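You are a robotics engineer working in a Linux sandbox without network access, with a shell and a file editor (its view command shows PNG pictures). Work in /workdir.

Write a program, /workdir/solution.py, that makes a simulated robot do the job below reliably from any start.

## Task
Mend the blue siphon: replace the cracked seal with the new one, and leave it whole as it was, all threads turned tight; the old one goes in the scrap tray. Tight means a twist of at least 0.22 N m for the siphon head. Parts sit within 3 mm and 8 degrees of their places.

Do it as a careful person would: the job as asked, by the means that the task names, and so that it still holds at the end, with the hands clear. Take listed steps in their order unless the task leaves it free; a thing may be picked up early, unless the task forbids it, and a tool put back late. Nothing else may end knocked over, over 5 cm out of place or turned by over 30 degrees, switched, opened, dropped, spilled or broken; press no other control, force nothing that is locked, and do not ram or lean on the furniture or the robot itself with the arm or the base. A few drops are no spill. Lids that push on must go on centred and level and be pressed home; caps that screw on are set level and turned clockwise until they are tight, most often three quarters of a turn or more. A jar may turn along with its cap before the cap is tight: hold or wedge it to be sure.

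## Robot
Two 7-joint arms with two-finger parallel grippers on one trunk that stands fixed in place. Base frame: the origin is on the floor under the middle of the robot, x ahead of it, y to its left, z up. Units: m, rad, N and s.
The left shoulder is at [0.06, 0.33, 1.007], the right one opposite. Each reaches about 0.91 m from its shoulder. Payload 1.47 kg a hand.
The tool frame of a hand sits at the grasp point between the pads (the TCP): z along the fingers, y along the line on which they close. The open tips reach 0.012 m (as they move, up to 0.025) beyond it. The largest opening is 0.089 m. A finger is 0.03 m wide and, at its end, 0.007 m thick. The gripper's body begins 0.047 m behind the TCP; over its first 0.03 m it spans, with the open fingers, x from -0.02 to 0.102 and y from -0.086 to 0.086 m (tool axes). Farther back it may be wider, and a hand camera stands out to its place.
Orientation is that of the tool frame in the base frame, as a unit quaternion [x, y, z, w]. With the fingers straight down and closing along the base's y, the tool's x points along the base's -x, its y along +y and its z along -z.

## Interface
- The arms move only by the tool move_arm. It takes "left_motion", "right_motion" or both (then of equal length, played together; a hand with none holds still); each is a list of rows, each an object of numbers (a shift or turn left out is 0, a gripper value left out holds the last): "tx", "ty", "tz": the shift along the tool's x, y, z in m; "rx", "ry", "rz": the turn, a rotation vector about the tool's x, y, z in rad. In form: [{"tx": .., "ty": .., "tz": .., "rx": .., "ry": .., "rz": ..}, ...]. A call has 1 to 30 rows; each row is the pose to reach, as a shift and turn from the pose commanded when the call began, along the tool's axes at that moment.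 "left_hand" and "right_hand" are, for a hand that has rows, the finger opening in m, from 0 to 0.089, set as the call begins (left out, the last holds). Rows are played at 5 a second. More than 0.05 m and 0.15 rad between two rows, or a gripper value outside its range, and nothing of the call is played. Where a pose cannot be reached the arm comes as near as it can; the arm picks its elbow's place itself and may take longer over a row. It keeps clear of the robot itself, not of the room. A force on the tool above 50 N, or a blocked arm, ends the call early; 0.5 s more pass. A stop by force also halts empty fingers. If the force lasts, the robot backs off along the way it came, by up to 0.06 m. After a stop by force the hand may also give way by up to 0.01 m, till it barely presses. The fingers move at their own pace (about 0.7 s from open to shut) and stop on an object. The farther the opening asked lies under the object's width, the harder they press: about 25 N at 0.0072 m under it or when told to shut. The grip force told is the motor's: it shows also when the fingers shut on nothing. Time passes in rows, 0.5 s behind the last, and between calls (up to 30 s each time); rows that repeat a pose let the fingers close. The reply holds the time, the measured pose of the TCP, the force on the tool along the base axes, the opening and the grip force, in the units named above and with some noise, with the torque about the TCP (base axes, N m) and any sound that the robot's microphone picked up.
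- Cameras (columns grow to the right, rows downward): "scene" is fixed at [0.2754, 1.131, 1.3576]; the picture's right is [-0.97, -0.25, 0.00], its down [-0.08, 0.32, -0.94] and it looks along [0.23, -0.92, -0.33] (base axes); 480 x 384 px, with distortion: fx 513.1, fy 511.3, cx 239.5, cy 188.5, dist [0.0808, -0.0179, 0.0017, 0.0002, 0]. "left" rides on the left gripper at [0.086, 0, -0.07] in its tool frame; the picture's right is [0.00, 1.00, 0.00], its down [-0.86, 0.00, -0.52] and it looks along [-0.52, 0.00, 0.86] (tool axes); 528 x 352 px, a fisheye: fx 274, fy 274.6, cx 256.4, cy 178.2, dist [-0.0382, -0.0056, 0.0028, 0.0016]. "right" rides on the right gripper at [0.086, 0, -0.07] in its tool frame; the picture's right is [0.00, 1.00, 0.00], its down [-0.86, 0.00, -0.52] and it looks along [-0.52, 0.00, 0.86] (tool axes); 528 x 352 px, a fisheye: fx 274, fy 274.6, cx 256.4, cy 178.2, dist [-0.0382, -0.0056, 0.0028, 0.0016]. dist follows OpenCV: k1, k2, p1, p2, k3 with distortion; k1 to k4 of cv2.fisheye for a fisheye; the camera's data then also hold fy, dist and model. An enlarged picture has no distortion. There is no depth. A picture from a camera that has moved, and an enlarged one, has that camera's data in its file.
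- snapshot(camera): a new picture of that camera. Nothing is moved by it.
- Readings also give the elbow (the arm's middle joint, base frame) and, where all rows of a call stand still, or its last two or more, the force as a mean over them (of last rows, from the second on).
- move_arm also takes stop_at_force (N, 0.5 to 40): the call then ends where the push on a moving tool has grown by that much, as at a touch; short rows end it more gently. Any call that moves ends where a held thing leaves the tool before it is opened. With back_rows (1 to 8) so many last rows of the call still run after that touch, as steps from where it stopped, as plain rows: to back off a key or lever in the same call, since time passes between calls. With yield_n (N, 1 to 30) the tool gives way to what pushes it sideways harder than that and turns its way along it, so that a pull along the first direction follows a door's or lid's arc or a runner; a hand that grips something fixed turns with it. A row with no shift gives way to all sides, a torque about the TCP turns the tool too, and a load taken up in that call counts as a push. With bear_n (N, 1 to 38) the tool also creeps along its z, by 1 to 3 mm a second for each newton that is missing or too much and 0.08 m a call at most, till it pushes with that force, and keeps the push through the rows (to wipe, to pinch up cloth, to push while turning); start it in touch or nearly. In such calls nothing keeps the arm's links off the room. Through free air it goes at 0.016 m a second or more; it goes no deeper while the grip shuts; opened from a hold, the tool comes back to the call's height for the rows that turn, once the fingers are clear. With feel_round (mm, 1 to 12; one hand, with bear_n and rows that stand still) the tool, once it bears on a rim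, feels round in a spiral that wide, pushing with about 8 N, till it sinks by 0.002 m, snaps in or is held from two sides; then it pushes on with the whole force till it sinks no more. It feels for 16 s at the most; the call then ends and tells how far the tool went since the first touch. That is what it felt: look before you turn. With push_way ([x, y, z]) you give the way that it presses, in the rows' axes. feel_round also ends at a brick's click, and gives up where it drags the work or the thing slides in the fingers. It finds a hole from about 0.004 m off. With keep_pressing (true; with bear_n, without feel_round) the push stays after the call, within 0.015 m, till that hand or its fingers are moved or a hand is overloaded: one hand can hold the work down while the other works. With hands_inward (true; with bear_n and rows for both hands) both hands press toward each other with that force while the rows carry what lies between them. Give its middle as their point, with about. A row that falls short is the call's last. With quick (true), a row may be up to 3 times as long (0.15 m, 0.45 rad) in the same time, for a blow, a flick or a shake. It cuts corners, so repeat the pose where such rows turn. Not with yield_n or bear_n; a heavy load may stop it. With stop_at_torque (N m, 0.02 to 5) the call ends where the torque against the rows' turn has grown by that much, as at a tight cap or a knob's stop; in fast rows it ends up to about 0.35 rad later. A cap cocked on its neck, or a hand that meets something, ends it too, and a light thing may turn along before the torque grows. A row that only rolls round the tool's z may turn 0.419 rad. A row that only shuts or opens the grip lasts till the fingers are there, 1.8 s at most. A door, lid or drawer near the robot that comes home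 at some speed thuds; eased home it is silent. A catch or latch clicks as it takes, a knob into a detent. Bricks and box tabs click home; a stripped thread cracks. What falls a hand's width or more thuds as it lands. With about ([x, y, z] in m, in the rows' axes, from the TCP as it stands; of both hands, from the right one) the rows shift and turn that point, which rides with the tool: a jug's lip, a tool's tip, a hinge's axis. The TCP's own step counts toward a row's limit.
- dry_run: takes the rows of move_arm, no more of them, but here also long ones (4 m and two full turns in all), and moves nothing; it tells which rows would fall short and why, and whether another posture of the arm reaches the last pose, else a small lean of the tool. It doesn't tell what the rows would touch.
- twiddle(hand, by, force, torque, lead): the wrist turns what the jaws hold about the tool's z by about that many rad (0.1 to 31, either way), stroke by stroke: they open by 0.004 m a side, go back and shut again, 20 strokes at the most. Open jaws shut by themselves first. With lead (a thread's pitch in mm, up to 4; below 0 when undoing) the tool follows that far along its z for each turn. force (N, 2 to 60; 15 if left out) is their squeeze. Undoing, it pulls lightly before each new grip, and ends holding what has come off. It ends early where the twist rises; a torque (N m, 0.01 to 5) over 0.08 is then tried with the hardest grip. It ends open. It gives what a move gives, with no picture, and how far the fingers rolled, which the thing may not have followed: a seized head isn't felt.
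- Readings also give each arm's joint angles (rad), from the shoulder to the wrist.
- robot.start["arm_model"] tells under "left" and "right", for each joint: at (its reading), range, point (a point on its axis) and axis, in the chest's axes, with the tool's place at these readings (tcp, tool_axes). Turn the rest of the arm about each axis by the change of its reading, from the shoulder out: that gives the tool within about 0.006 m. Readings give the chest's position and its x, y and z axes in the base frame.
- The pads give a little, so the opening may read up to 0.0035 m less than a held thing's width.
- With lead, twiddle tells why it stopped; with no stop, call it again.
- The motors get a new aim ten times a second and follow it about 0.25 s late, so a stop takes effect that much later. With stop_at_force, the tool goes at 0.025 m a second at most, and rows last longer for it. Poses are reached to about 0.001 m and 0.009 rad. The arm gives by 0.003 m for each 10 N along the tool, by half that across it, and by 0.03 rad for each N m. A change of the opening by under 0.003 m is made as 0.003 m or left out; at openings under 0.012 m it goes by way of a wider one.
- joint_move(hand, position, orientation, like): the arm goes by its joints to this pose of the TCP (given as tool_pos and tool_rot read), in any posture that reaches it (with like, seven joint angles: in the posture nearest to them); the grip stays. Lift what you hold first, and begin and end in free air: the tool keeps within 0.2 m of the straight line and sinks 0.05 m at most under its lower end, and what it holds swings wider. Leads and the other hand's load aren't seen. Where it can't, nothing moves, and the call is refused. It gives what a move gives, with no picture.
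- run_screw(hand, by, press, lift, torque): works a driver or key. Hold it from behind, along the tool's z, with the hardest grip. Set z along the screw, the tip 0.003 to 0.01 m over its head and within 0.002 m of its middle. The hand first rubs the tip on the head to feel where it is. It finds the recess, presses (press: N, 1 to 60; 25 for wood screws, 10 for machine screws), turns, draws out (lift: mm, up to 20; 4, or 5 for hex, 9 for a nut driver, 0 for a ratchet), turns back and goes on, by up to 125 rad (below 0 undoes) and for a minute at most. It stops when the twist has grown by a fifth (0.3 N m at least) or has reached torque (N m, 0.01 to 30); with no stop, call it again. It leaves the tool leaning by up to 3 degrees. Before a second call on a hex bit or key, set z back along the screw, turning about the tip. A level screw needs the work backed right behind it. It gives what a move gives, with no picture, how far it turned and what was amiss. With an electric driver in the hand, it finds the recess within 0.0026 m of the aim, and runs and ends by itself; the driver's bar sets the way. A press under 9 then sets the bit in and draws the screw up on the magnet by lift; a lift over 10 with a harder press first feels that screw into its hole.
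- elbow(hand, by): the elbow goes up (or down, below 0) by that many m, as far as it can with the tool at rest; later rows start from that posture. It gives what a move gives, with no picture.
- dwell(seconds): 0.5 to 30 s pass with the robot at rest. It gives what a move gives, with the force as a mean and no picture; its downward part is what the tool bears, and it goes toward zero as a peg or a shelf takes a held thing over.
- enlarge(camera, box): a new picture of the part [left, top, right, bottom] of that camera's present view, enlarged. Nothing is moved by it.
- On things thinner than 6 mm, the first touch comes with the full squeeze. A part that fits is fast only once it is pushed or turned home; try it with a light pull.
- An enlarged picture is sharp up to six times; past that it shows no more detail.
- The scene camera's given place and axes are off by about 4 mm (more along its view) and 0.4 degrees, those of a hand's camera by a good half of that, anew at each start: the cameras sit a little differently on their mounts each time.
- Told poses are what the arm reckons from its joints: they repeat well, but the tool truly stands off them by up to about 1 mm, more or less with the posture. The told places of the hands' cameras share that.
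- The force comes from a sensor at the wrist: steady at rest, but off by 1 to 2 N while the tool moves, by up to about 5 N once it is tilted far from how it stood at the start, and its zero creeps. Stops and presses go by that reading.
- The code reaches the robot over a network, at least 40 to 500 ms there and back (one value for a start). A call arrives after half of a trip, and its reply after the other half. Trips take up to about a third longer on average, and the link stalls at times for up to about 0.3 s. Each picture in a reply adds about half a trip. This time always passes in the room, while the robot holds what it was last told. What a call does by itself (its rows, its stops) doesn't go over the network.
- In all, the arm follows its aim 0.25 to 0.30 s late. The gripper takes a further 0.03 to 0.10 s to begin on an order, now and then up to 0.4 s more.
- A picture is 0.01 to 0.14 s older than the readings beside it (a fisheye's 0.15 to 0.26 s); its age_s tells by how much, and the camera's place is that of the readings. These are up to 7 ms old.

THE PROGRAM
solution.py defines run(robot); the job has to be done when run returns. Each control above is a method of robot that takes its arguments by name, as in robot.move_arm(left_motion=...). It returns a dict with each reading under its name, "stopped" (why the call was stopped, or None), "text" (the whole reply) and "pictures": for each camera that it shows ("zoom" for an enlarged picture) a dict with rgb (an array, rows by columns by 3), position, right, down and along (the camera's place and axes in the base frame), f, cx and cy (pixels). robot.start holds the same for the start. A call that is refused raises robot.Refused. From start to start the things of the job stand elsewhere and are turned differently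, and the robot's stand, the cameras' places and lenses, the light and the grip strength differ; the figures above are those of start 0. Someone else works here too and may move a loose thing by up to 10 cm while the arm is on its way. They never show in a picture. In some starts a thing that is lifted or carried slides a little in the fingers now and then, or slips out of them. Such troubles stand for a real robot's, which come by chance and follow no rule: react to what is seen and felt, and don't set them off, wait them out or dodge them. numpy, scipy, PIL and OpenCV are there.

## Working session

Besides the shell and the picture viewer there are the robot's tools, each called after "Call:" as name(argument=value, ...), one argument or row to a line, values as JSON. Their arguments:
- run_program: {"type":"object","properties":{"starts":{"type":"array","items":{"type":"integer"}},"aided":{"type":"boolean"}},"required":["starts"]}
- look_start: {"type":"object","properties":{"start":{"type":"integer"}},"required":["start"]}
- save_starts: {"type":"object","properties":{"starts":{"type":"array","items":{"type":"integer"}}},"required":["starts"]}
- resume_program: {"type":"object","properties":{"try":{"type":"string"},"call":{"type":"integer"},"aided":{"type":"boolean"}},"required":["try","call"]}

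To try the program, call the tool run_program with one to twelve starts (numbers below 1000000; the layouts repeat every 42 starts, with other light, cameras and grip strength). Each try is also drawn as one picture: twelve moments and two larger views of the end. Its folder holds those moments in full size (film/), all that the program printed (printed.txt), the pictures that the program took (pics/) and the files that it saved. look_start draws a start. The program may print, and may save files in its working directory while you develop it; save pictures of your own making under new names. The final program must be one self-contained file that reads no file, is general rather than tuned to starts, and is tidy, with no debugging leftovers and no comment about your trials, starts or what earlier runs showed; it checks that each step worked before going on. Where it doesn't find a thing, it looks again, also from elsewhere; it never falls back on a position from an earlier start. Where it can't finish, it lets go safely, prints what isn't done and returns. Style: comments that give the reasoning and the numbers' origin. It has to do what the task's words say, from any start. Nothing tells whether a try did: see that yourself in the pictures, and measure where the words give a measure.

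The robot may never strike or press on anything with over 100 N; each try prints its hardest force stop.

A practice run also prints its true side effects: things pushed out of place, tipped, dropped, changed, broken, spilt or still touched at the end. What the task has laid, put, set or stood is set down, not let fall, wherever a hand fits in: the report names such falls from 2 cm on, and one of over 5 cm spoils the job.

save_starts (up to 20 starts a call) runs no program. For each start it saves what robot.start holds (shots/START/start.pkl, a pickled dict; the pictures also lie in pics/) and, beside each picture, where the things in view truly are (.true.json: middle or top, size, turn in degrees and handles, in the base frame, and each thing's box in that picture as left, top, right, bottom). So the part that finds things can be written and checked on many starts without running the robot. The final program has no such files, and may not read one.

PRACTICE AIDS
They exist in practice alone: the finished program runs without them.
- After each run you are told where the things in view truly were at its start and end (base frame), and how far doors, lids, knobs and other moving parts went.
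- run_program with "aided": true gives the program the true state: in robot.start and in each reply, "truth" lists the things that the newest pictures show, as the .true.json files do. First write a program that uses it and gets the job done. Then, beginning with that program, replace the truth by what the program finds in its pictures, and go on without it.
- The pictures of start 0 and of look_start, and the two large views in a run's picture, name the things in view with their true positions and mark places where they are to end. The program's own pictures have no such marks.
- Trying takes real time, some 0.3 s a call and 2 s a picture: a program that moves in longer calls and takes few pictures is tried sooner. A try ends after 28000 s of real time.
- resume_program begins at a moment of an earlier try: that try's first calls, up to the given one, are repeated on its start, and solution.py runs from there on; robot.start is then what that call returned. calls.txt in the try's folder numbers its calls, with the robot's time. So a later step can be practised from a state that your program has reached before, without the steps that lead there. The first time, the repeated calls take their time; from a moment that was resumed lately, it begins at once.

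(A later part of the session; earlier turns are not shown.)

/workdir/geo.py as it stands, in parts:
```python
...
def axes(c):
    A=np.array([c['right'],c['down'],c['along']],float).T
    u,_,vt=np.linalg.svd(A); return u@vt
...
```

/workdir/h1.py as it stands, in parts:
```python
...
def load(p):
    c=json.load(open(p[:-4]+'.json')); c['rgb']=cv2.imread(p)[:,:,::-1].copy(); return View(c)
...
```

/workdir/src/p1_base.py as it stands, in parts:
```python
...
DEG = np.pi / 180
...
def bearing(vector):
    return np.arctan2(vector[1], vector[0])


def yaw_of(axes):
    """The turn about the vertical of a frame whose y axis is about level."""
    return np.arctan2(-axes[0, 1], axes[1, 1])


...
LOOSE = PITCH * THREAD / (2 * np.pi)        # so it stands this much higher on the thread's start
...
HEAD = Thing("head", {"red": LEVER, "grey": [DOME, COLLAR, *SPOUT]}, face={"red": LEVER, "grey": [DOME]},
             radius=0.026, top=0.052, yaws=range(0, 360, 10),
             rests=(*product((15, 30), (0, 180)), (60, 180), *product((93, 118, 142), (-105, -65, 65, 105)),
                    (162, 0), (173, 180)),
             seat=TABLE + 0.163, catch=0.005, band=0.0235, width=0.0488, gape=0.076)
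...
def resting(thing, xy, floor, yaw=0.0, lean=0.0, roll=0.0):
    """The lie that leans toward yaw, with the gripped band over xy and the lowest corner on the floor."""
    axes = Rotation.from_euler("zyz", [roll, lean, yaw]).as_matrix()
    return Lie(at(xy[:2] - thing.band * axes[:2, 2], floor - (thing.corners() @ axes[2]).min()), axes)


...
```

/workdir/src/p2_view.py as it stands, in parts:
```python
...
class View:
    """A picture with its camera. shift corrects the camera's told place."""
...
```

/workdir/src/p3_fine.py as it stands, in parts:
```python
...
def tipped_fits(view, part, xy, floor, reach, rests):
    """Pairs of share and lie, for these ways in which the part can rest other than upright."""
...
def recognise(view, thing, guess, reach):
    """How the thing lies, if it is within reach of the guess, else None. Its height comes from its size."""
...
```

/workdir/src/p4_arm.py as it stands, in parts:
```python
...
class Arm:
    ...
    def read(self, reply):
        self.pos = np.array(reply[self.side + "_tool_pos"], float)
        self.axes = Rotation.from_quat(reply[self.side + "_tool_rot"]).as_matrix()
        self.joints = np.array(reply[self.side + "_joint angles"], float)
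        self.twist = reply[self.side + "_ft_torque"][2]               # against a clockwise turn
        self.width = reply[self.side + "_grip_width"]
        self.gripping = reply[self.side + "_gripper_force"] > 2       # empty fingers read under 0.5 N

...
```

```bash
cd /workdir; sed -n 115,185p runs/080_start223/calls.txt | paste - - - ; ls runs/080_start223/pics | tr '\n' ' '; echo; sed -n 118,180p runs/080_start222/calls.txt | paste - - -; ls runs/080_start222/pics | head -60 | tr '\n' ' '; cat src/p3_fine.py; cat src/hooks.py | head -120
```

```text
115 231.4 s move_arm	116 232.8 s dwell	117 233.0 s enlarge
118 249.3 s move_arm	119 250.2 s move_arm	120 251.7 s dwell
121 251.8 s enlarge	122 271.5 s move_arm	123 273.2 s move_arm
124 274.7 s dwell	125 274.8 s enlarge	126 289.9 s move_arm
127 291.4 s dwell	128 291.5 s enlarge	129 294.0 s move_arm
130 295.5 s dwell	131 295.7 s enlarge	132 298.0 s move_arm
133 299.5 s dwell	134 299.6 s enlarge	135 304.1 s move_arm
136 305.6 s dwell	137 305.8 s enlarge	138 310.3 s move_arm
139 311.8 s dwell	140 311.9 s enlarge	141 330.6 s move_arm
142 332.1 s dwell	143 332.3 s enlarge	144 336.7 s move_arm
145 338.1 s dwell	146 338.3 s enlarge	147 351.9 s move_arm
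148 352.9 s move_arm	149 354.4 s dwell	150 354.6 s enlarge
151 373.9 s move_arm	152 377.2 s move_arm	153 380.5 s move_arm
154 381.4 s move_arm	155 383.0 s dwell	156 383.2 s enlarge
157 398.2 s move_arm	158 399.7 s dwell	159 399.9 s enlarge
160 416.9 s move_arm	161 419.9 s move_arm	162 421.3 s dwell
163 421.5 s enlarge	164 438.6 s move_arm	165 441.5 s move_arm
166 442.9 s dwell	167 443.1 s enlarge	168 460.1 s move_arm
169 463.1 s move_arm	170 464.5 s dwell	171 464.7 s enlarge
172 482.2 s move_arm	173 485.2 s move_arm	174 486.6 s dwell
175 486.8 s enlarge	176 503.1 s move_arm	177 504.6 s dwell
178 504.7 s enlarge	179 521.9 s move_arm	180 523.4 s dwell
181 523.6 s enlarge	182 539.6 s move_arm	183 541.2 s dwell
184 541.4 s enlarge	185 558.3 s move_arm	
000_left.json 000_left.png 000_right.json 000_right.png 000_scene.json 000_scene.png 008_zoom.json 008_zoom.png 013_zoom.json 013_zoom.png 018_zoom.json 018_zoom.png 022_zoom.json 022_zoom.png 028_zoom.json 028_zoom.png 036_zoom.json 036_zoom.png 052_zoom.json 052_zoom.png 068_zoom.json 068_zoom.png 083_zoom.json 083_zoom.png 098_zoom.json 098_zoom.png 113_zoom.json 113_zoom.png 140_zoom.json 140_zoom.png 143_zoom.json 143_zoom.png 147_zoom.json 147_zoom.png 152_zoom.json 152_zoom.png 157_zoom.json 157_zoom.png 161_zoom.json 161_zoom.png 164_zoom.json 164_zoom.png 167_zoom.json 167_zoom.png 171_zoom.json 171_zoom.png 174_zoom.json 174_zoom.png 178_zoom.json 178_zoom.png 181_zoom.json 181_zoom.png 186_zoom.json 186_zoom.png 193_zoom.json 193_zoom.png 197_zoom.json 197_zoom.png 202_zoom.json 202_zoom.png 207_zoom.json 207_zoom.png 211_zoom.json 211_zoom.png 216_zoom.json 216_zoom.png 219_zoom.json 219_zoom.png 223_zoom.json 223_zoom.png 226_zoom.json 226_zoom.png 230_zoom.json 230_zoom.png 233_zoom.json 233_zoom.png 237_zoom.json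 237_zoom.png 241_zoom.json 241_zoom.png 246_zoom.json 246_zoom.png 250_zoom.json 250_zoom.png 256_zoom.json 256_zoom.png 261_zoom.json 261_zoom.png 267_zoom.json 267_zoom.png 272_zoom.json 272_zoom.png 278_zoom.json 278_zoom.png 282_zoom.json 282_zoom.png 287_zoom.json 287_zoom.png 292_zoom.json 292_zoom.png 298_zoom.json 298_zoom.png 303_zoom.json 303_zoom.png 308_zoom.json 308_zoom.png 313_zoom.json 313_zoom.png 318_zoom.json 318_zoom.png 322_zoom.json 322_zoom.png 
118 217.8 s enlarge	119 220.1 s move_arm	120 221.7 s move_arm
121 223.7 s move_arm	122 225.3 s move_arm	123 226.7 s move_arm
124 227.5 s move_arm	125 229.9 s move_arm	126 231.9 s move_arm
127 234.3 s move_arm	128 235.9 s move_arm	129 239.1 s move_arm
130 240.7 s move_arm	131 242.4 s move_arm	132 243.5 s move_arm
133 244.8 s dwell	134 244.9 s enlarge	135 247.1 s move_arm
136 249.3 s move_arm	137 250.6 s dwell	138 250.7 s enlarge
139 251.7 s move_arm	140 253.1 s dwell	141 253.1 s enlarge
142 254.8 s move_arm	143 256.4 s move_arm	144 258.2 s move_arm
145 259.8 s move_arm	146 261.5 s move_arm	147 263.3 s move_arm
148 265.1 s move_arm	149 266.1 s move_arm	150 267.4 s dwell
151 267.5 s enlarge	152 270.9 s move_arm	153 272.2 s dwell
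154 272.3 s enlarge	155 275.5 s move_arm	156 277.0 s dwell
157 277.0 s enlarge	158 279.7 s move_arm	159 281.1 s dwell
160 281.1 s enlarge	161 284.5 s move_arm	162 285.9 s dwell
163 285.9 s enlarge	164 289.2 s move_arm	165 290.5 s dwell
166 290.6 s enlarge	167 293.9 s move_arm	168 295.3 s dwell
169 295.4 s enlarge	170 298.6 s move_arm	171 300.0 s dwell
172 300.0 s enlarge	173 303.4 s move_arm	174 304.7 s dwell
175 304.8 s enlarge	176 308.2 s move_arm	177 309.6 s dwell
178 309.6 s enlarge	179 313.6 s move_arm	180 316.4 s move_arm
000_left.json 000_left.png 000_right.json 000_right.png 000_scene.json 000_scene.png 012_zoom.json 012_zoom.png 017_zoom.json 017_zoom.png 022_zoom.json 022_zoom.png 025_zoom.json 025_zoom.png 031_zoom.json 031_zoom.png 038_zoom.json 038_zoom.png 054_zoom.json 054_zoom.png 070_zoom.json 070_zoom.png 085_zoom.json 085_zoom.png 100_zoom.json 100_zoom.png 114_zoom.json 114_zoom.png 139_zoom.json 139_zoom.png 142_zoom.json 142_zoom.png 145_zoom.json 145_zoom.png 163_zoom.json 163_zoom.png 167_zoom.json 167_zoom.png 171_zoom.json 171_zoom.png 182_zoom.json 182_zoom.png 185_zoom.json 185_zoom.png 188_zoom.json 188_zoom.png 192_zoom.json 192_zoom.png 195_zoom.json 195_zoom.png 198_zoom.json 198_zoom.png 202_zoom.json 202_zoom.png 205_zoom.json 205_zoom.png 208_zoom.json 208_zoom.png 211_zoom.json 211_zoom.png # ---------------------------------------------------------------------------------------------------------
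# Measuring things from close by: a model's outline is laid onto the edges in the picture.
# ---------------------------------------------------------------------------------------------------------
# A tone is the least of some weighted sums of log red, log green, log blue and 1. Logarithms make it the same
# in sun and shade; the weights make the step from the surroundings to the thing about 1 or more.
TONES = {"red": [(2, -2, 0, 0)], "yellow": [(0, 2, -2, 0), (-3, 3, 0, 2.4)], "grey": [(3, 0, -3, 0)],
         "dark": [(0, 0, -2, 0), (-2, 0, 0, 1), (3, 0, -3, 2.25)], "bright": [(2, 0, 0, 0)]}
# Steel on the blue table makes such a step too. So an edge counts only where the tone inside it reaches this
# much: half of what the part's own paint has at its palest.
PALEST = {"red": 0.5, "yellow": 0.6, "dark": 1.0, "grey": -np.inf, "bright": -np.inf}

# The ways a fit may move its model: each row is a shift and a turn, in the base frame.
SLIDE, RISE, SPIN = np.eye(6)[:2], np.eye(6)[2:3], np.eye(6)[5:]


class Patch:
    """The tones that a view shows around a point, laid on the level plane through that point."""

    def __init__(self, view, tones, centre, half, cell):
        self.eye, self.level, self.cell = view.position, centre[2], cell
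        grid = square(centre, half, cell).transpose(1, 0, 2)
        self.corner = grid[0, 0]
        blur = max(0.5 * cell * view.picture["f"] / np.linalg.norm(centre - self.eye), 0.8)
        # 4 % of full brightness is added so that the grain in dark places doesn't count.
        logs = cv2.GaussianBlur(np.log(view.rgb.astype(np.float32) / 255 + 0.04), (0, 0), blur)
        logs = view.sample(at(grid, self.level), logs, np.nan)
        self.images = {tone: np.min([logs @ np.float32(form[:3]) + form[3] for form in TONES[tone]], axis=0)
                       for tone in tones}

    def flat(self, points):
        rays = points - self.eye
        return (self.eye[:2] + rays[..., :2] / rays[..., 2:] * (self.level - self.eye[2]) - self.corner) / self.cell

    def outline(self, pieces, lie, spacing):
        """Points on the pieces' common outline, their outward directions in the patch, and their weights.

        Lower edges weigh less: seen at a glancing angle, the wall above them mirrors what lies around it.
        """
        rings = []
        for piece in pieces:
            solid = lie.place(piece)
            flat = self.flat(solid).astype(np.float32)
            hull = cv2.convexHull(flat, returnPoints=False)[:, 0]
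            sides = np.roll(flat[hull], -1, axis=0) - flat[hull]
            lengths = np.linalg.norm(sides, axis=1)
            outward = sides[:, ::-1] * [1, -1] / lengths[:, None]
            rings.append((solid[np.r_[hull, hull[0]]], flat[hull], outward, lengths, solid[:, 2].mean()))
        found = []
        for ring, _, outward, lengths, level in rings:
            marks = np.r_[0, np.cumsum(lengths)]
            along = np.arange(spacing / 2 / self.cell, marks[-1], spacing / self.cell)
            points = np.stack([np.interp(along, marks, values) for values in ring.T], axis=1)
            normals = outward[np.searchsorted(marks, along) - 1]
            beyond = self.flat(points) + normals * 0.0005 / self.cell
            # A point is outside a convex piece if it is outside any one of its sides.
            free = np.all([(beyond @ ways.T > (corners * ways).sum(axis=1)).any(axis=1)
                           for _, corners, ways, *_ in rings], axis=0)
            found.append((points[free], normals[free], np.where(points[free, 2] > level - 0.005, 1.0, 0.25)))
        return map(np.concatenate, zip(*found))


def extent(shape, lie):
    """The middle of a shape as it lies, and its radius about that."""
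    points = lie.place(np.concatenate([piece for pieces in shape.values() for piece in pieces]))
    centre = (points.min(axis=0) + points.max(axis=0)) / 2
    return centre, np.linalg.norm(points - centre, axis=1).max()


def match(view, shape, lies, reach, count=1):
    """Shift each lie over level ground, by up to reach, to where most of its outline is on edges.

    Returns pairs of that share and the lie, the best first; for each lie, count such places.
    """
    cell, band = 0.001, 2           # the tone is compared 2 mm inside and outside the outline
    centre, size = extent(shape, lies[0])
    patch = Patch(view, shape, centre, reach + 3 * size + 0.04, cell)
    n = round(reach / cell)
    shifts = square((0, 0), n * cell, cell).transpose(1, 0, 2)
    results = []
    for lie in lies:
        score, total = np.zeros(shifts.shape[:2], np.float32), 0.0
        for tone, pieces in shape.items():
            points, normals, weights = patch.outline(pieces, lie, 0.002)
            pairs = patch.flat(points)[:, None] + np.array([[-band], [band]]) * normals[:, None]
            for pair, weight in zip(np.rint(pairs).astype(int), weights):
                inner, outer = (patch.images[tone][v - n:v + n + 1, u - n:u + n + 1] for u, v in pair)
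                score += weight * np.fmin(np.fmax(inner - outer, 0), 1) * (inner > PALEST[tone])
            total += weights.sum()
        score = cv2.GaussianBlur(score / total, (0, 0), 1.0)
        # What lies above the patch's plane is nearer to the camera, so it moves by less.
        scale = (patch.eye[2] - points[:, 2].mean()) / (patch.eye[2] - patch.level)
        for _ in range(count):
            shift, best = peak(score, shifts)
            results.append((best, lie.shifted(at(shift * scale, 0.0))))
            score[np.linalg.norm(shifts - shift, axis=-1) < 2 * size] = 0
    return sorted(results, key=lambda result: -result[0])


def settle(view, shape, lie, *freedoms):
    """Draw the outline onto the nearest edges.

    Returns the share of the outline that ends within 0.4 mm of an edge, and the lie.
    """
    cell, freedoms = 0.0002, np.concatenate(freedoms)
    centre, size = extent(shape, lie)
    patch = Patch(view, shape, centre, 1.3 * size + 0.012, cell)
    for reach in (0.003, 0.002, 0.001, 0.001):
        pivot = extent(shape, lie)[0]
        offsets = np.arange(-round(reach / cell) - 1, round(reach / cell) + 2)
        found = []
        for tone, pieces in shape.items():
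            points, normals, weights = patch.outline(pieces, lie, 0.0006)
            pixels = patch.flat(points)
            probes = (pixels[:, None] + offsets[:, None] * normals[:, None]).astype(np.float32)
            profile = cv2.remap(patch.images[tone], probes[..., 0], probes[..., 1], cv2.INTER_LINEAR,
                                borderMode=cv2.BORDER_REPLICATE)
            fall = np.fmax(profile[:, :-2] - profile[:, 2:], 0) * (profile > PALEST[tone]).any(axis=1)[:, None]
            fall *= np.abs(np.arange(fall.shape[1]) - fall.argmax(axis=1)[:, None]) <= 2
            steps = fall.sum(axis=1) / 2
            misses = cell * (fall @ offsets[1:-1]) / (2 * steps + 1e-9)
            speeds = freedoms[:, None, :3] + np.cross(freedoms[:, None, 3:], points - pivot)
            slopes = ((patch.flat(points + 1e-5 * speeds) - pixels) * normals).sum(axis=-1).T * cell / 1e-5
            found.append((slopes, misses, np.minimum(steps, 1), weights))
        slopes, misses, steps, weights = map(np.concatenate, zip(*found))
        amounts = np.zeros(len(freedoms))
        for spread in np.geomspace(reach, 0.0002, 8):        # edges of other things count less and less
            trust = np.sqrt(weights * steps / (1 + ((misses - slopes @ amounts) / spread)**2))
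            amounts = np.linalg.lstsq(slopes * trust[:, None], misses * trust, rcond=1e-4)[0]
        shift, turn = np.split(amounts @ freedoms, 2)
        if np.linalg.norm(shift) > 0.015 or np.linalg.norm(turn) > 0.6:      # there is no such thing here
            return 0.0, lie
        turn = Rotation.from_rotvec(turn).as_matrix()
        lie = Lie(pivot + turn @ (lie.foot - pivot) + shift, turn @ lie.axes)
    return np.average((np.abs(misses - slopes @ amounts) < 0.0004) & (steps > 0.25), weights=weights), lie


def right_end_up(view, lie, stem, step):
    """The lie of a seal or the valve, turned over if the picture shows its other end.

    The outline is the same from both. But where the stem, of this radius, points to the camera, the shading
    changes by more than this step nearly all round its edge.
    """
    sight = view.position - lie.foot
    facing = sight @ lie.axes[:, 2] / np.linalg.norm(sight)
    if abs(facing) < 0.7:           # from the side, the stem stands out of the outline
        return lie
    over = Lie(lie.place(0.0243 * UP), lie.axes * [-1, 1, -1])         # with its wide part in the same place
    face_on, stem_on = (lie, over) if facing > 0 else (over, lie)
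    radii = stem + np.arange(-0.0015, 0.0016, 0.00025)
    shade = view.sample(stem_on.place(at(radii[:, None, None] * heading(np.arange(0, 360, 5) * DEG).T, 0.0)),
                        cv2.GaussianBlur(np.log(view.rgb.mean(axis=-1) / 255 + 0.04), (0, 0), 1.0))
    steps = np.abs(shade[4:] - shade[:-4]).max(axis=0)
    return stem_on if np.percentile(steps, 25) > step else face_on


def tipped_fits(view, part, xy, floor, reach, rests):
    """Pairs of share and lie, for these ways in which the part can rest other than upright."""
    for rest in rests:
        lies = all_round(part, xy, floor, *rest)
        if fallen(part, lies[0]):
            # Lever and collar alone fit a mirrored lie as well. It may lie on a grate's bars, which are 0.024 high.
            shape, shifts = {**HEAD.shape, **FALLEN_HEAD}, [SLIDE, RISE]
            fits = [lie for height in (0.0, 0.024) for score, lie in
                    match(view, shape, [lie.shifted(height * UP) for lie in lies], reach)[:2] if score > 0.3]
        else:
            shape, shifts = part.shape, [SLIDE]
            fits = [lie for score, lie in match(view, shape, lies, reach)[:4] if score > 0.4]
        for lie in fits:
            # A round part looks the same however it is turned about its own axis.
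            turns = np.c_[np.zeros((3, 3)), lie.axes.T][:3 if part is HEAD else 2]
            share, lie = settle(view, shape, lie, turns, *shifts)
            if fallen(part, lie):       # it may start far off, and from the side its model is a millimetre off
                lie = settle(view, shape, lie, turns, *shifts)[1]
                share = match(view, {**shape, **FALLEN_HEAD}, [lie], 0.002)[0][0]
            if not lie.upright:
                yield share - 0.1, lie      # it has more ways to fit by chance


def wrong_paint(view, thing, lie):
    """Whether the colour inside an outline that fits shows it to be something else."""
    inside = (lie.place(thing.corners()) + middle(thing, lie))[None] / 2
    if thing is OLD_SEAL:       # on a light ground, the new seal passes for dark too
        return view.share("red", inside).mean() > 0.15
    if fallen(thing, lie):      # yellow and brown make the same step in tone as the red lever
        return not view.share("red", lie.place(np.linspace((-0.03, 0, 0.065), (-0.056, 0, 0.056)))[None]).any()
    # Brown makes the same step in tone as brass, but even in glare a third of the valve is yellow.
    return thing is VALVE and view.share("yellow", inside).mean() < 0.1


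def recognise(view, thing, guess, reach):
    """How the thing lies, if it is within reach of the guess, else None. Its height comes from its size."""
    xy, floor, face = middle(thing, guess), floor_of(thing, guess), thing.face or thing.shape
    freedoms = [SLIDE] + [SPIN] * (len(thing.yaws) > 1)
    # No picture tells the turn of a round part, so it keeps that of the guess.
    lies = [resting(thing, xy, floor, yaw_of(guess.axes) + yaw * DEG) for yaw in thing.yaws]
    score, rough = match(view, face, lies, reach)[0]
    share, lie = settle(view, face, rough, *freedoms)
    if thing.rests:         # with its height free, an outline may also swell onto the edge of what lies under it
        free_share, free = settle(view, face, rough, *freedoms, RISE)
        if free_share > share - 0.05 and abs(free.foot[2] - floor) < 0.015:
            share, lie = free_share, free
    fits = [(share if score > 0.4 else 0.0, lie)]
    # Nine tenths of a round part's outline lie on edges, but only seven tenths of the head's, which is partly
    # grey on grey. With a quarter less, the thing may have tipped.
    if fits[0][0] < (0.55 if thing is HEAD else 0.68):
        # The rough match is over 0.65 for a head that stands, and under 0.4 for one that has fallen.
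        rests = [rest for rest in thing.rests if thing is not HEAD or score < 0.55 or rest[0] < 45]
        fits += tipped_fits(view, thing, xy, floor, reach, rests)
    share, lie = max(fits, key=lambda fit: fit[0])
    if thing is VALVE and not lie.upright:
        # Its flanks mirror the table, and may show no sharp edge. The rough match is then still over 0.75; on
        # the tray's rim, the only other yellow thing near, it stays under 0.55.
        share = max(share, match(view, thing.shape, [lie], 0.002)[0][0] - 0.15)
    if share < (0.35 if thing in (HEAD, TRAY) else 0.5) or wrong_paint(view, thing, lie):
        return None
    if thing is NEW_SEAL:
        lie = right_end_up(view, lie, 0.0105, 0.055)        # its two ends give up to 0.03 and from 0.09
    if thing is VALVE and lie.upright:
        lie = right_end_up(view, lie, 0.006, 0.2)           # up to 0.06 and about 0.5
    if thing is not HEAD and not lie.upright:       # a round part: let its x axis lie the way it leans
        axis = lie.axes[:, 2]
        lie = resting(thing, middle(thing, lie), floor, bearing(axis), np.arccos(np.clip(axis[2], -1, 1)))
    return lie


def head_turn(view, shape, lie, *freedoms):
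    """How far the upright head is turned from this lie, up to a quarter turn; and the share of edges for that."""
    lies = [resting(HEAD, lie.foot, lie.foot[2], yaw_of(lie.axes) + turn * DEG) for turn in range(-90, 91, 10)]
    share, seen = settle(view, shape, match(view, shape, lies, 0.005)[0][1], SLIDE, SPIN, *freedoms)
    return wrap(yaw_of(seen.axes) - yaw_of(lie.axes)), share


def clutter(view, part, lie):
    """The places, within the fingers' span round a small part on the table, where something else stands."""
    covered = np.uint8(~paint_mask(view.rgb, "bluish"))
    centre = middle(part, lie)
    own = view.project(centre + 1.25 * (lie.place(part.corners()) - centre))
    cv2.fillConvexPoly(covered, cv2.convexHull(np.int32(own)), 0)
    # The things here are about 0.025 high. So a cell is taken if the sight is barred both low and high over it.
    ground = square(centre, part.gape / 2 + 0.02, 0.002)
    taken = np.minimum(*(view.sample(at(ground, TABLE + z), covered) for z in (0.008, 0.02))) > 0.5
    taken = cv2.morphologyEx(np.uint8(taken), cv2.MORPH_OPEN, np.ones((2, 2), np.uint8), anchor=(0, 0)) > 0
    return ground[::2, ::2][taken[::2, ::2]]


def levelled(view, thing, lie, floor):
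    """The lie, moved along the line of sight until it rests on a floor of this height."""
    ray = lie.place(thing.top * UP) - view.position
    return lie.shifted(ray * (floor - floor_of(thing, lie)) / ray[2])




# ======== practice only ========
import json, traceback, time
np.set_printoptions(precision=1, suppress=True, linewidth=220)
TRUE_NAME = {"head": "siphon head", "valve": "brass valve", "cracked seal": "cracked seal", "new seal": "new seal", "flask": "siphon flask", "scrap tray": "scrap tray"}
MID = {"head": .035, "valve": .0125, "cracked seal": .009, "new seal": .009, "flask": -.074, "scrap tray": .014}
class Spy:
    def __init__(s, r):
        s._r = r; s.start = r.start; s.truth = {}; s.n = 0; s.log = open("moves.txt", "w"); s.ev = open("log.txt", "w"); s.looks = []; s._note(r.start); s.fresh = []; s.Refused = r.Refused
    def _note(s, rep):
        for t in rep.get("truth", []): s.truth[t["name"]] = t
    prev = None
    def watch(s, name):
        names = ("siphon flask", "new seal", "brass valve")
        if not all(n in s.fresh for n in names[1:]) or min(s.truth[n]["centre"][2] for n in names[1:]) < 0.9: s.prev = None; return
        f, a, b = (s.truth[n] for n in names)
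        now = np.array([a["yaw"] - f["yaw"], b["yaw"] - f["yaw"], a["tilt"], b["tilt"]])
        s.inner = (a["centre"], a["tilt"], b["centre"], b["tilt"], s.n)
        if s.prev is not None and np.abs((now - s.prev + 180) % 360 - 180).max() > 3.5: s.say("KICK", now - s.prev, s.inner, s.truth.get("siphon head", {}).get("centre"))
        s.prev = now
    inner = None
    def say(s, *a):
        line = " ".join(("%.2f" % x if isinstance(x, float) else str(x)) for x in (s.n,) + a)
        s.ev.write(line + "\n"); s.ev.flush()
    def __getattr__(s, name):
        f = getattr(s._r, name)
        def g(**kw):
            rep = s.last = f(**kw); s.n += 1; s._note(rep); s.fresh = [t["name"] for t in rep.get("truth", [])]
            s.watch(name)
            if name == "move_arm":
                h = "left" if "left_motion" in kw else "right"
                R = Rotation.from_quat(rep[h + "_tool_rot"]).as_matrix()
                extra = [k for k in rep if "joints allow" not in k and not k.startswith(('left_', 'right_', 'chest', 'time', 'stopped', 'text', 'truth', 'pictures', 'arm_model', 'stops so'))]
                line = f"{s.n} t{rep['time']} {h[0]} n{len(kw[h+'_motion'])} {rep[h+'_tool_pos']} yaw {np.degrees(np.arctan2(-R[0,1],R[1,1])):.1f} tilt {np.degrees(np.arctan2(R[2,0],-R[2,2])):.1f} F{rep[h+'_contact_force']} T{rep[h+'_ft_torque']} w{rep[h+'_grip_width']} {rep[h+'_gripper_force']} q{rep[h+'_joint angles']} el{rep[h+'_elbow']} {(rep['stopped'] or '')[:200]} {[(k, rep[k]) for k in extra]}"
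                s.log.write(line + "\n"); s.log.flush()
                if extra or (rep["stopped"] and "stop_at_force" not in kw): s.say("  !", h, (rep["stopped"] or "")[:200], [(k, rep[k]) for k in extra])
            return rep
        return g
_look = Bench.look
def look(self, arm, thing, guess, pose):
    view, lie = _look(self, arm, thing, guess, pose); r = self.robot
    t = r.truth.get(TRUE_NAME[thing.name]) if TRUE_NAME[thing.name] in r.fresh else None
    r.looks.append(dict(call=r.n, side=arm.side, kind=thing.name, tag="top", guess=guess.foot.tolist(), gaxes=guess.axes.tolist(), truth=t, pos=arm.pos.tolist(), axes=arm.axes.tolist(), cam=list(map(float, view.picture["position"])), b=None if arm.camera_error is None else arm.camera_error.tolist()))
    json.dump(r.looks, open("looks.json", "w"))
    if lie is None: r.say("look", arm.side[0], thing.name, "NONE", t and (t["centre"], t.get("tilt")))
    else:
        c = lie.place(MID[thing.name] * UP)
        r.say("look", arm.side[0], thing.name, "yaw %.0f" % (arm.pose.yaw / DEG), c * 1000, "y %.1f lean %.0f" % (yaw_of(lie.axes) / DEG, np.arccos(min(lie.axes[2, 2], 1)) / DEG), "q", LASTQ[-1:], "dguess", (lie.foot - guess.foot) * 1000, *(("err", (c - t["centre"]) * 1000, t["yaw"], t.get("tilt")) if t else ()))
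    return view, lie
Bench.look = look
LASTQ = []
_settle = settle
def settle(*a):
    r = _settle(*a); LASTQ.append(round(float(r[0]), 2)); return r
def logged(cls, name, show=lambda self, res: res):
    f = getattr(cls, name)
    def g(self, *a, **k):
        res = f(self, *a, **k)
        self.robot.say(name, *[getattr(x, "name", getattr(x, "side", x if isinstance(x, str) else "")) for x in a], "->", show(self, res)); return res
    setattr(cls, name, g)
logged(Bench, "calibrate", lambda s, r: [a.camera_error if a.camera_error is None else a.camera_error * 1000 for a in s.arms])
logged(Bench, "scan", lambda s, r: [x.foot * 1000 for x in r])
logged(Job, "best_plan", lambda s, r: (round(r.cost), r.part.name, r.goal, r.arm.side, round(r.pose.yaw / DEG), round(r.pose.tilt / DEG)))
logged(Job, "take"); logged(Job, "move"); logged(Job, "recover"); logged(Job, "set_head_on"); logged(Job, "screw_head_down")
logged(Job, "lower", lambda s, r: round(float(r) * 1000, 1))
_edge = Thing.is_on_edge
SPY = []
def is_on_edge(self, short):
    SPY[0].say("  tap", round(float(short) * 1000, 1)); return _edge(self, short)
Thing.is_on_edge = is_on_edge
logged(Job, "watch_load", lambda s, r: round(s.turner.skew() / DEG, 1))
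logged(Job, "leave_head", lambda s, r: round(s.undone / DEG))
logged(Job, "seating_yaw", lambda s, r: r and round(r / DEG))
import pickle
THINGS = {t.name: t for t in (HEAD, VALVE, NEW_SEAL, OLD_SEAL, NECK, TRAY)}
def dump(j):
    st = dict(lies={t.name: tuple(l) for t, l in j.lies.items()}, stack=[t.name for t in j.stack], bare=np.packbits(j.bare), turner=j.turner.side,
              plain={k: getattr(j, k) for k in ("dish", "board", "first_yaw", "undone", "failed_grips")},
              arms=[dict(pose=tuple(a.pose), plain={k: getattr(a, k) for k in ("aim_pos", "aim_axes", "opening", "camera_error")}) for a in j.arms])
    pickle.dump(st, open("state_%d.pkl" % j.robot.n, "wb"))
_step = Job.step
def step(self):
    dump(self); return _step(self)
Job.step = step
_untwist = Arm.untwist
def untwist(self):
    q = self.joints
    try: _untwist(self)
    except Exception as e: self.robot.say("untwist refused", repr(e)); raise
    self.robot.say("untwist", self.side, q, "->", self.joints, (self.pos - self.pose.pos) * 1000)
Arm.untwist = untwist
def restore(robot, st):
    robot.start.setdefault("pictures", {})
    for c in ("left", "right"): robot.start["pictures"].update(robot.snapshot(camera=c)["pictures"])
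    robot.start.update({k: v for k, v in robot.dwell(seconds=0.5).items() if k != "pictures"})
    j = Job(Spy(robot)); SPY.append(j.robot)
    j.lies = {THINGS[n]: Lie(*l) for n, l in st["lies"].items()}; j.stack = [THINGS[n] for n in st["stack"]]
    j.bare = np.unpackbits(st["bare"])[:FIELD.shape[0] * FIELD.shape[1]].reshape(FIELD.shape[:2]) > 0
    j.__dict__.update(st["plain"])
    for a, s in zip(j.arms, st["arms"]): a.pose = Pose(*s["pose"]); a.__dict__.update(s["plain"])
    j.turner, j.holder = j.arms if st["turner"] == "left" else j.arms[::-1]
    return j
_mend = Job.mend
def mend(self):
    try: _mend(self)
    except Exception:
        self.robot.say(traceback.format_exc()); raise
    finally: self.robot.say("calls", self.robot.n)
Job.mend = mend
_run = run
def run(robot):
    r = Spy(robot); SPY.append(r); _run(r)
    T = r.truth
    if "new seal" in T: print("rel", (T["new seal"]["yaw"] - T["siphon flask"]["yaw"]) % 30, r.n)
```

```bash
cd /workdir; sed -n 96,116p runs/080_start223/calls.txt | paste - - - ; python3 - <<'E'
from PIL import Image
import glob
def sheet(run, names, out):
    ims=[Image.open(f'runs/{run}/pics/{n:03d}_zoom.png').convert('RGB').resize((480,480)) for n in names]
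    W=4; H=(len(ims)+W-1)//W
    s=Image.new('RGB',(480*W,480*H))
    for i,im in enumerate(ims): s.paste(im,(480*(i%W),480*(i//W)))
    s.save(out)
sheet('080_start223',[140,143,147,152,174,181,186,193],'m1.png')
E
for n in 113 140 143 147 152 181 186 193; do python3 -c "
import json;d=json.load(open('runs/080_start223/pics/%03d_zoom.json'%$n));print($n,{k:d[k] for k in d if k in('position','along','f','cx','cy')})"; done; cat runs/080_start223/pics/140_zoom.json
```

```text
96 198.2 s move_arm	97 200.1 s move_arm	98 201.4 s move_arm
99 203.3 s move_arm	100 205.0 s move_arm	101 206.7 s move_arm
102 210.0 s move_arm	103 211.5 s move_arm	104 213.2 s move_arm
105 214.8 s move_arm	106 216.2 s move_arm	107 218.1 s move_arm
108 219.9 s move_arm	109 221.1 s move_arm	110 222.5 s dwell
111 222.7 s enlarge	112 225.2 s move_arm	113 226.7 s dwell
114 226.9 s enlarge	115 231.4 s move_arm	116 232.8 s dwell
113 {'position': [0.4316, 0.2063, 1.0833], 'along': [0.4297, -0.2843, -0.857], 'f': 441.8, 'cx': 265.1, 'cy': 211.5}
140 {'position': [0.4803, 0.1806, 1.0988], 'along': [0.372, -0.3657, -0.8531], 'f': 346.5, 'cx': 262.3, 'cy': 378.8}
143 {'position': [0.5095, 0.1863, 1.0987], 'along': [0.3652, -0.3642, -0.8567], 'f': 344.6, 'cx': 266.1, 'cy': 375.5}
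147 {'position': [0.5521, 0.1867, 1.0993], 'along': [-0.3584, -0.3708, -0.8568], 'f': 345.7, 'cx': 264.0, 'cy': 376.7}
152 {'position': [0.4994, 0.178, 1.0439], 'along': [0.3653, -0.3646, -0.8565], 'f': 349.9, 'cx': 266.2, 'cy': 378.8}
181 {'position': [0.5526, 0.1859, 1.0988], 'along': [-0.3681, -0.3594, -0.8575], 'f': 345.6, 'cx': 264.3, 'cy': 378.3}
186 {'position': [0.5271, 0.1851, 1.0422], 'along': [-0.1354, -0.497, -0.8571], 'f': 344.7, 'cx': 260.4, 'cy': 376.8}
193 {'position': [0.493, 0.1312, 1.0437], 'along': [0.3457, 0.3812, -0.8574], 'f': 348.9, 'cx': 262.5, 'cy': 378.2}
{"position": [0.4803, 0.1806, 1.0988], "right": [0.7016, 0.7125, 0.0005], "down": [0.6077, -0.5988, 0.5217], "along": [0.372, -0.3657, -0.8531], "f": 346.5, "cx": 262.3, "cy": 378.8, "age_s": 0.206}
```

View /workdir/m1.png

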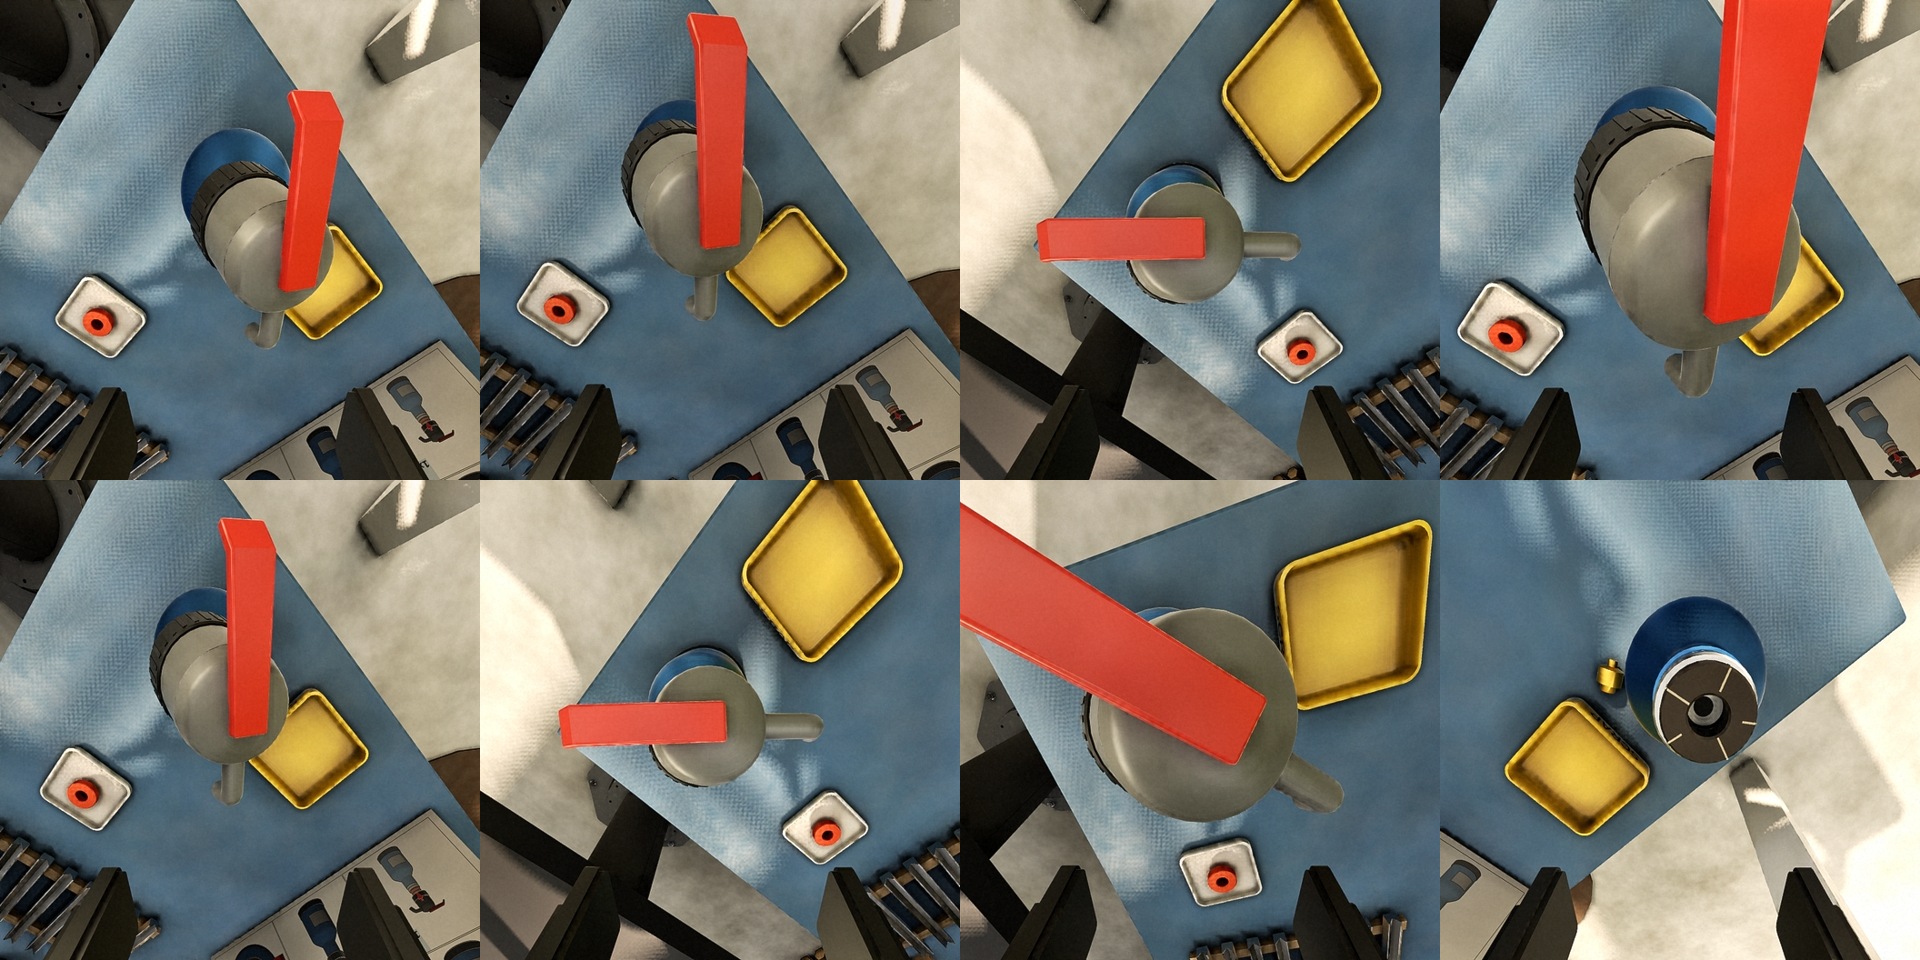

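```bash
cd /workdir; cat build.sh; cat mkresume.py; cat > t_askew.py <<'E'
import json, sys, time, numpy as np
from PIL import Image
import importlib.util
src = "".join(open(f"src/{n}.py").read() for n in ("p1_base","p2_view","p3_fine","p4_arm","p5_job"))
exec(src)
def view(run, n):
    p = json.load(open(f"runs/{run}/pics/{n:03d}_zoom.json")); p["rgb"] = np.array(Image.open(f"runs/{run}/pics/{n:03d}_zoom.png").convert("RGB"))
    for k in ("position","right","down","along"): p[k] = np.array(p[k])
    return View(p)
def show(lie):
    if lie is None: return None
    a = lie.axes[:, 2]
    return "foot %s yaw %.0f lean %.1f toward %.0f" % (np.round(lie.foot*1000,1), yaw_of(lie.axes)/DEG, np.arccos(a[2])/DEG, bearing(a)/DEG)
if __name__ == "__main__":
    guess = resting(HEAD, np.array([0.503, 0.158]), HEAD.seat + LOOSE)
    for n in (140, 143, 147, 161, 174, 181, 186):
        v = view("080_start223", n); t = time.time()
        print(n, "old", show(recognise(v, HEAD, guess, 0.035)), round(time.time()-t,1))
        fits = list(tipped_fits(v, HEAD, guess.foot, guess.foot[2], 0.035, [(22, 90), (22, -90)]))
        for s, l in sorted(fits, key=lambda f: -f[0])[:2]: print("    side", round(s,2), show(l))
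E
timeout 280 python3 t_askew.py
```

```text
cd /workdir && cat src/p1_base.py src/p2_view.py src/p3_fine.py src/p4_arm.py src/p5_job.py ${1:+src/$1} > solution.py && python3 -c "import ast;ast.parse(open('/workdir/solution.py').read())"
# usage: mkresume.py RUN CALL [steps] [python snippet run before the steps]
import sys,base64,subprocess
run,call=sys.argv[1:3]; n=int(sys.argv[3]) if len(sys.argv)>3 else 24; pre=sys.argv[4] if len(sys.argv)>4 else 'pass'
subprocess.run('sh build.sh hooks.py',shell=True,check=True)
b=base64.b64encode(open(f'runs/{run}/state_{call}.pkl','rb').read()).decode()
open('solution.py','a').write(f'''
import base64
def run(robot):
    j = restore(robot, pickle.loads(base64.b64decode("{b}")))
    try:
        {pre}
        for _ in range({n}):
            try: j.step()
            except Dropped: j.recover()
            if j.tight: break
    except Exception as e:
        print("FAILED", repr(e)); j.robot.say(traceback.format_exc())
    print(j.undone_steps(), j.robot.n)
''')
140 old foot [526.4 166.1 916.6] yaw -48 lean 0.0 toward 0 16.9
    side 0.49 foot [499.5 160.3 919.9] yaw -43 lean 24.0 toward 16
    side 0.13 foot [500.5 160.4 918.8] yaw 116 lean 18.6 toward 18
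143 old foot [512.9 166.6 985.7] yaw 134 lean 173.5 toward 83 16.3
    side 0.68 foot [500.  160.7 920. ] yaw -43 lean 24.8 toward 12
    side 0.68 foot [500.  160.7 920. ] yaw -43 lean 24.8 toward 12
147 old None 12.9
    side 0.7 foot [506.2 161.5 919.8] yaw -43 lean 23.8 toward 15
    side 0.7 foot [506.2 161.6 919.8] yaw -43 lean 23.8 toward 15
161 old foot [526.2 166.3 918. ] yaw -48 lean 0.0 toward 0 17.1
    side 0.64 foot [499.4 160.  920.2] yaw -43 lean 25.1 toward 14
174 old foot [525.6 168.5 923.8] yaw -46 lean 0.0 toward 0 17.1
    side 0.67 foot [499.9 160.9 920. ] yaw -43 lean 24.9 toward 12
    side 0.67 foot [500.1 160.9 920. ] yaw -43 lean 24.7 toward 12
181 old None 1.1
    side 0.69 foot [506.2 161.  919.7] yaw -43 lean 23.7 toward 15
    side 0.68 foot [506.2 161.  919.7] yaw -43 lean 23.6 toward 15
186 old None 14.0
```

```bash
cd /workdir; cat ed.py; grep -n "tool_axes(" src/p[1-5]*.py; grep -n "Pose(" src/p[1-5]*.py src/hooks.py | cut -c1-170
```

```text
def edit(p,pairs):
    s=open(p).read()
    for a,b in pairs:
        assert s.count(a)==1,(s.count(a),a)
        s=s.replace(a,b)
    open(p,'w').write(s)
def cut(p,a,b,new):
    s=open(p).read(); assert s.count(a)==1,(s.count(a),a); i=s.index(a); j=s.index(b,i) if b else len(s); open(p,'w').write(s[:i]+new+s[j:])
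J='src/p5_job.py'; F='src/p3_fine.py'; B='src/p1_base.py'; A='src/p4_arm.py'; V='src/p2_view.py'
src/p4_arm.py:17:def tool_axes(yaw, tilt=0.0):
src/p4_arm.py:76:        return -yaw_of(tool_axes(0.0, tilt) @ self.grip.axes)
src/p4_arm.py:101:        along = tool_axes(pose.yaw, pose.tilt)[:, 2]
src/p4_arm.py:118:                      Rotation.from_matrix(self.aim_axes.T @ tool_axes(pose.yaw, pose.tilt)).as_rotvec()]
src/p4_arm.py:134:            self.pose, self.aim_pos, self.aim_axes = last, last.pos, tool_axes(last.yaw, last.tilt)
src/p4_arm.py:169:        turn = Rotation.from_matrix(tool_axes(pose.yaw, pose.tilt))
src/p4_arm.py:255:    centres = np.array([pose.pos + balls[:, :3] @ tool_axes(pose.yaw, pose.tilt).T for pose in poses])
src/p5_job.py:48:    along, (band, width) = tool_axes(yaw, tilt)[:, 2], handle(part, lie)
src/p5_job.py:223:            poses = [Pose(point - tool_axes(y, tilt * DEG) @ sight, y, tilt * DEG) for y in yaws]
src/p5_job.py:426:                    axis = tool_axes(pose.yaw, tilt).T @ lie.axes[:, 2]
src/p5_job.py:546:        axes = tool_axes(yaw, tilt)
src/p5_job.py:624:                    cost += self.next_grip_cost(part, xy, tool_axes(pose.yaw, tilt) @ arm.grip.axes)
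src/p4_arm.py:27:    return Pose(*(x + (y - x) * share for x, y in zip(a, b)))
src/p4_arm.py:50:        self.pose = Pose(self.pos, self.wound(self.pos, self.measured_yaw(0.0)), 0.0)
src/p4_arm.py:131:            self.pose, self.aim_pos, self.aim_axes = Pose(self.pos, yaw, tilt), self.pos, self.axes
src/p5_job.py:54:    return Pose(tips - tip_length(width) * along, yaw, tilt)
src/p5_job.py:81:                    arm.go(arm.within_reach(Pose(pos, arm.wound(pos, bearing([0.7 - x, -y * arm.sign])), 0.0)))
src/p5_job.py:137:            corners = [arm.within_reach(Pose(at(end.pos, max(level, end.pos[2])), end.yaw, min(end.tilt, 20 * DEG)))
src/p5_job.py:157:                if not self.cross(arm, arm.within_reach(Pose(at(pose.pos, 1.13), pose.yaw, 0.0))):
src/p5_job.py:169:        return Pose(pos, arm.wound(pos, -55 * DEG * arm.sign), 0.0)
src/p5_job.py:223:            poses = [Pose(point - tool_axes(y, tilt * DEG) @ sight, y, tilt * DEG) for y in yaws]
src/p5_job.py:548:        return Pose(at(xy[:2] - middle(arm.load, lie)[:2], floor - floor_of(arm.load, lie)), yaw, tilt)
src/p5_job.py:703:        return Pose(at(self.flask - (0.003 + back) * heading(yaw), NECK_GRIP), yaw, -90 * DEG)
src/p5_job.py:779:        stopped = turner.go(Pose(start.pos + rise * UP, start.yaw + turn, 0.0), free=False, **options)
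src/hooks.py:101:    for a, s in zip(j.arms, st["arms"]): a.pose = Pose(*s["pose"]); a.__dict__.update(s["plain"])
```

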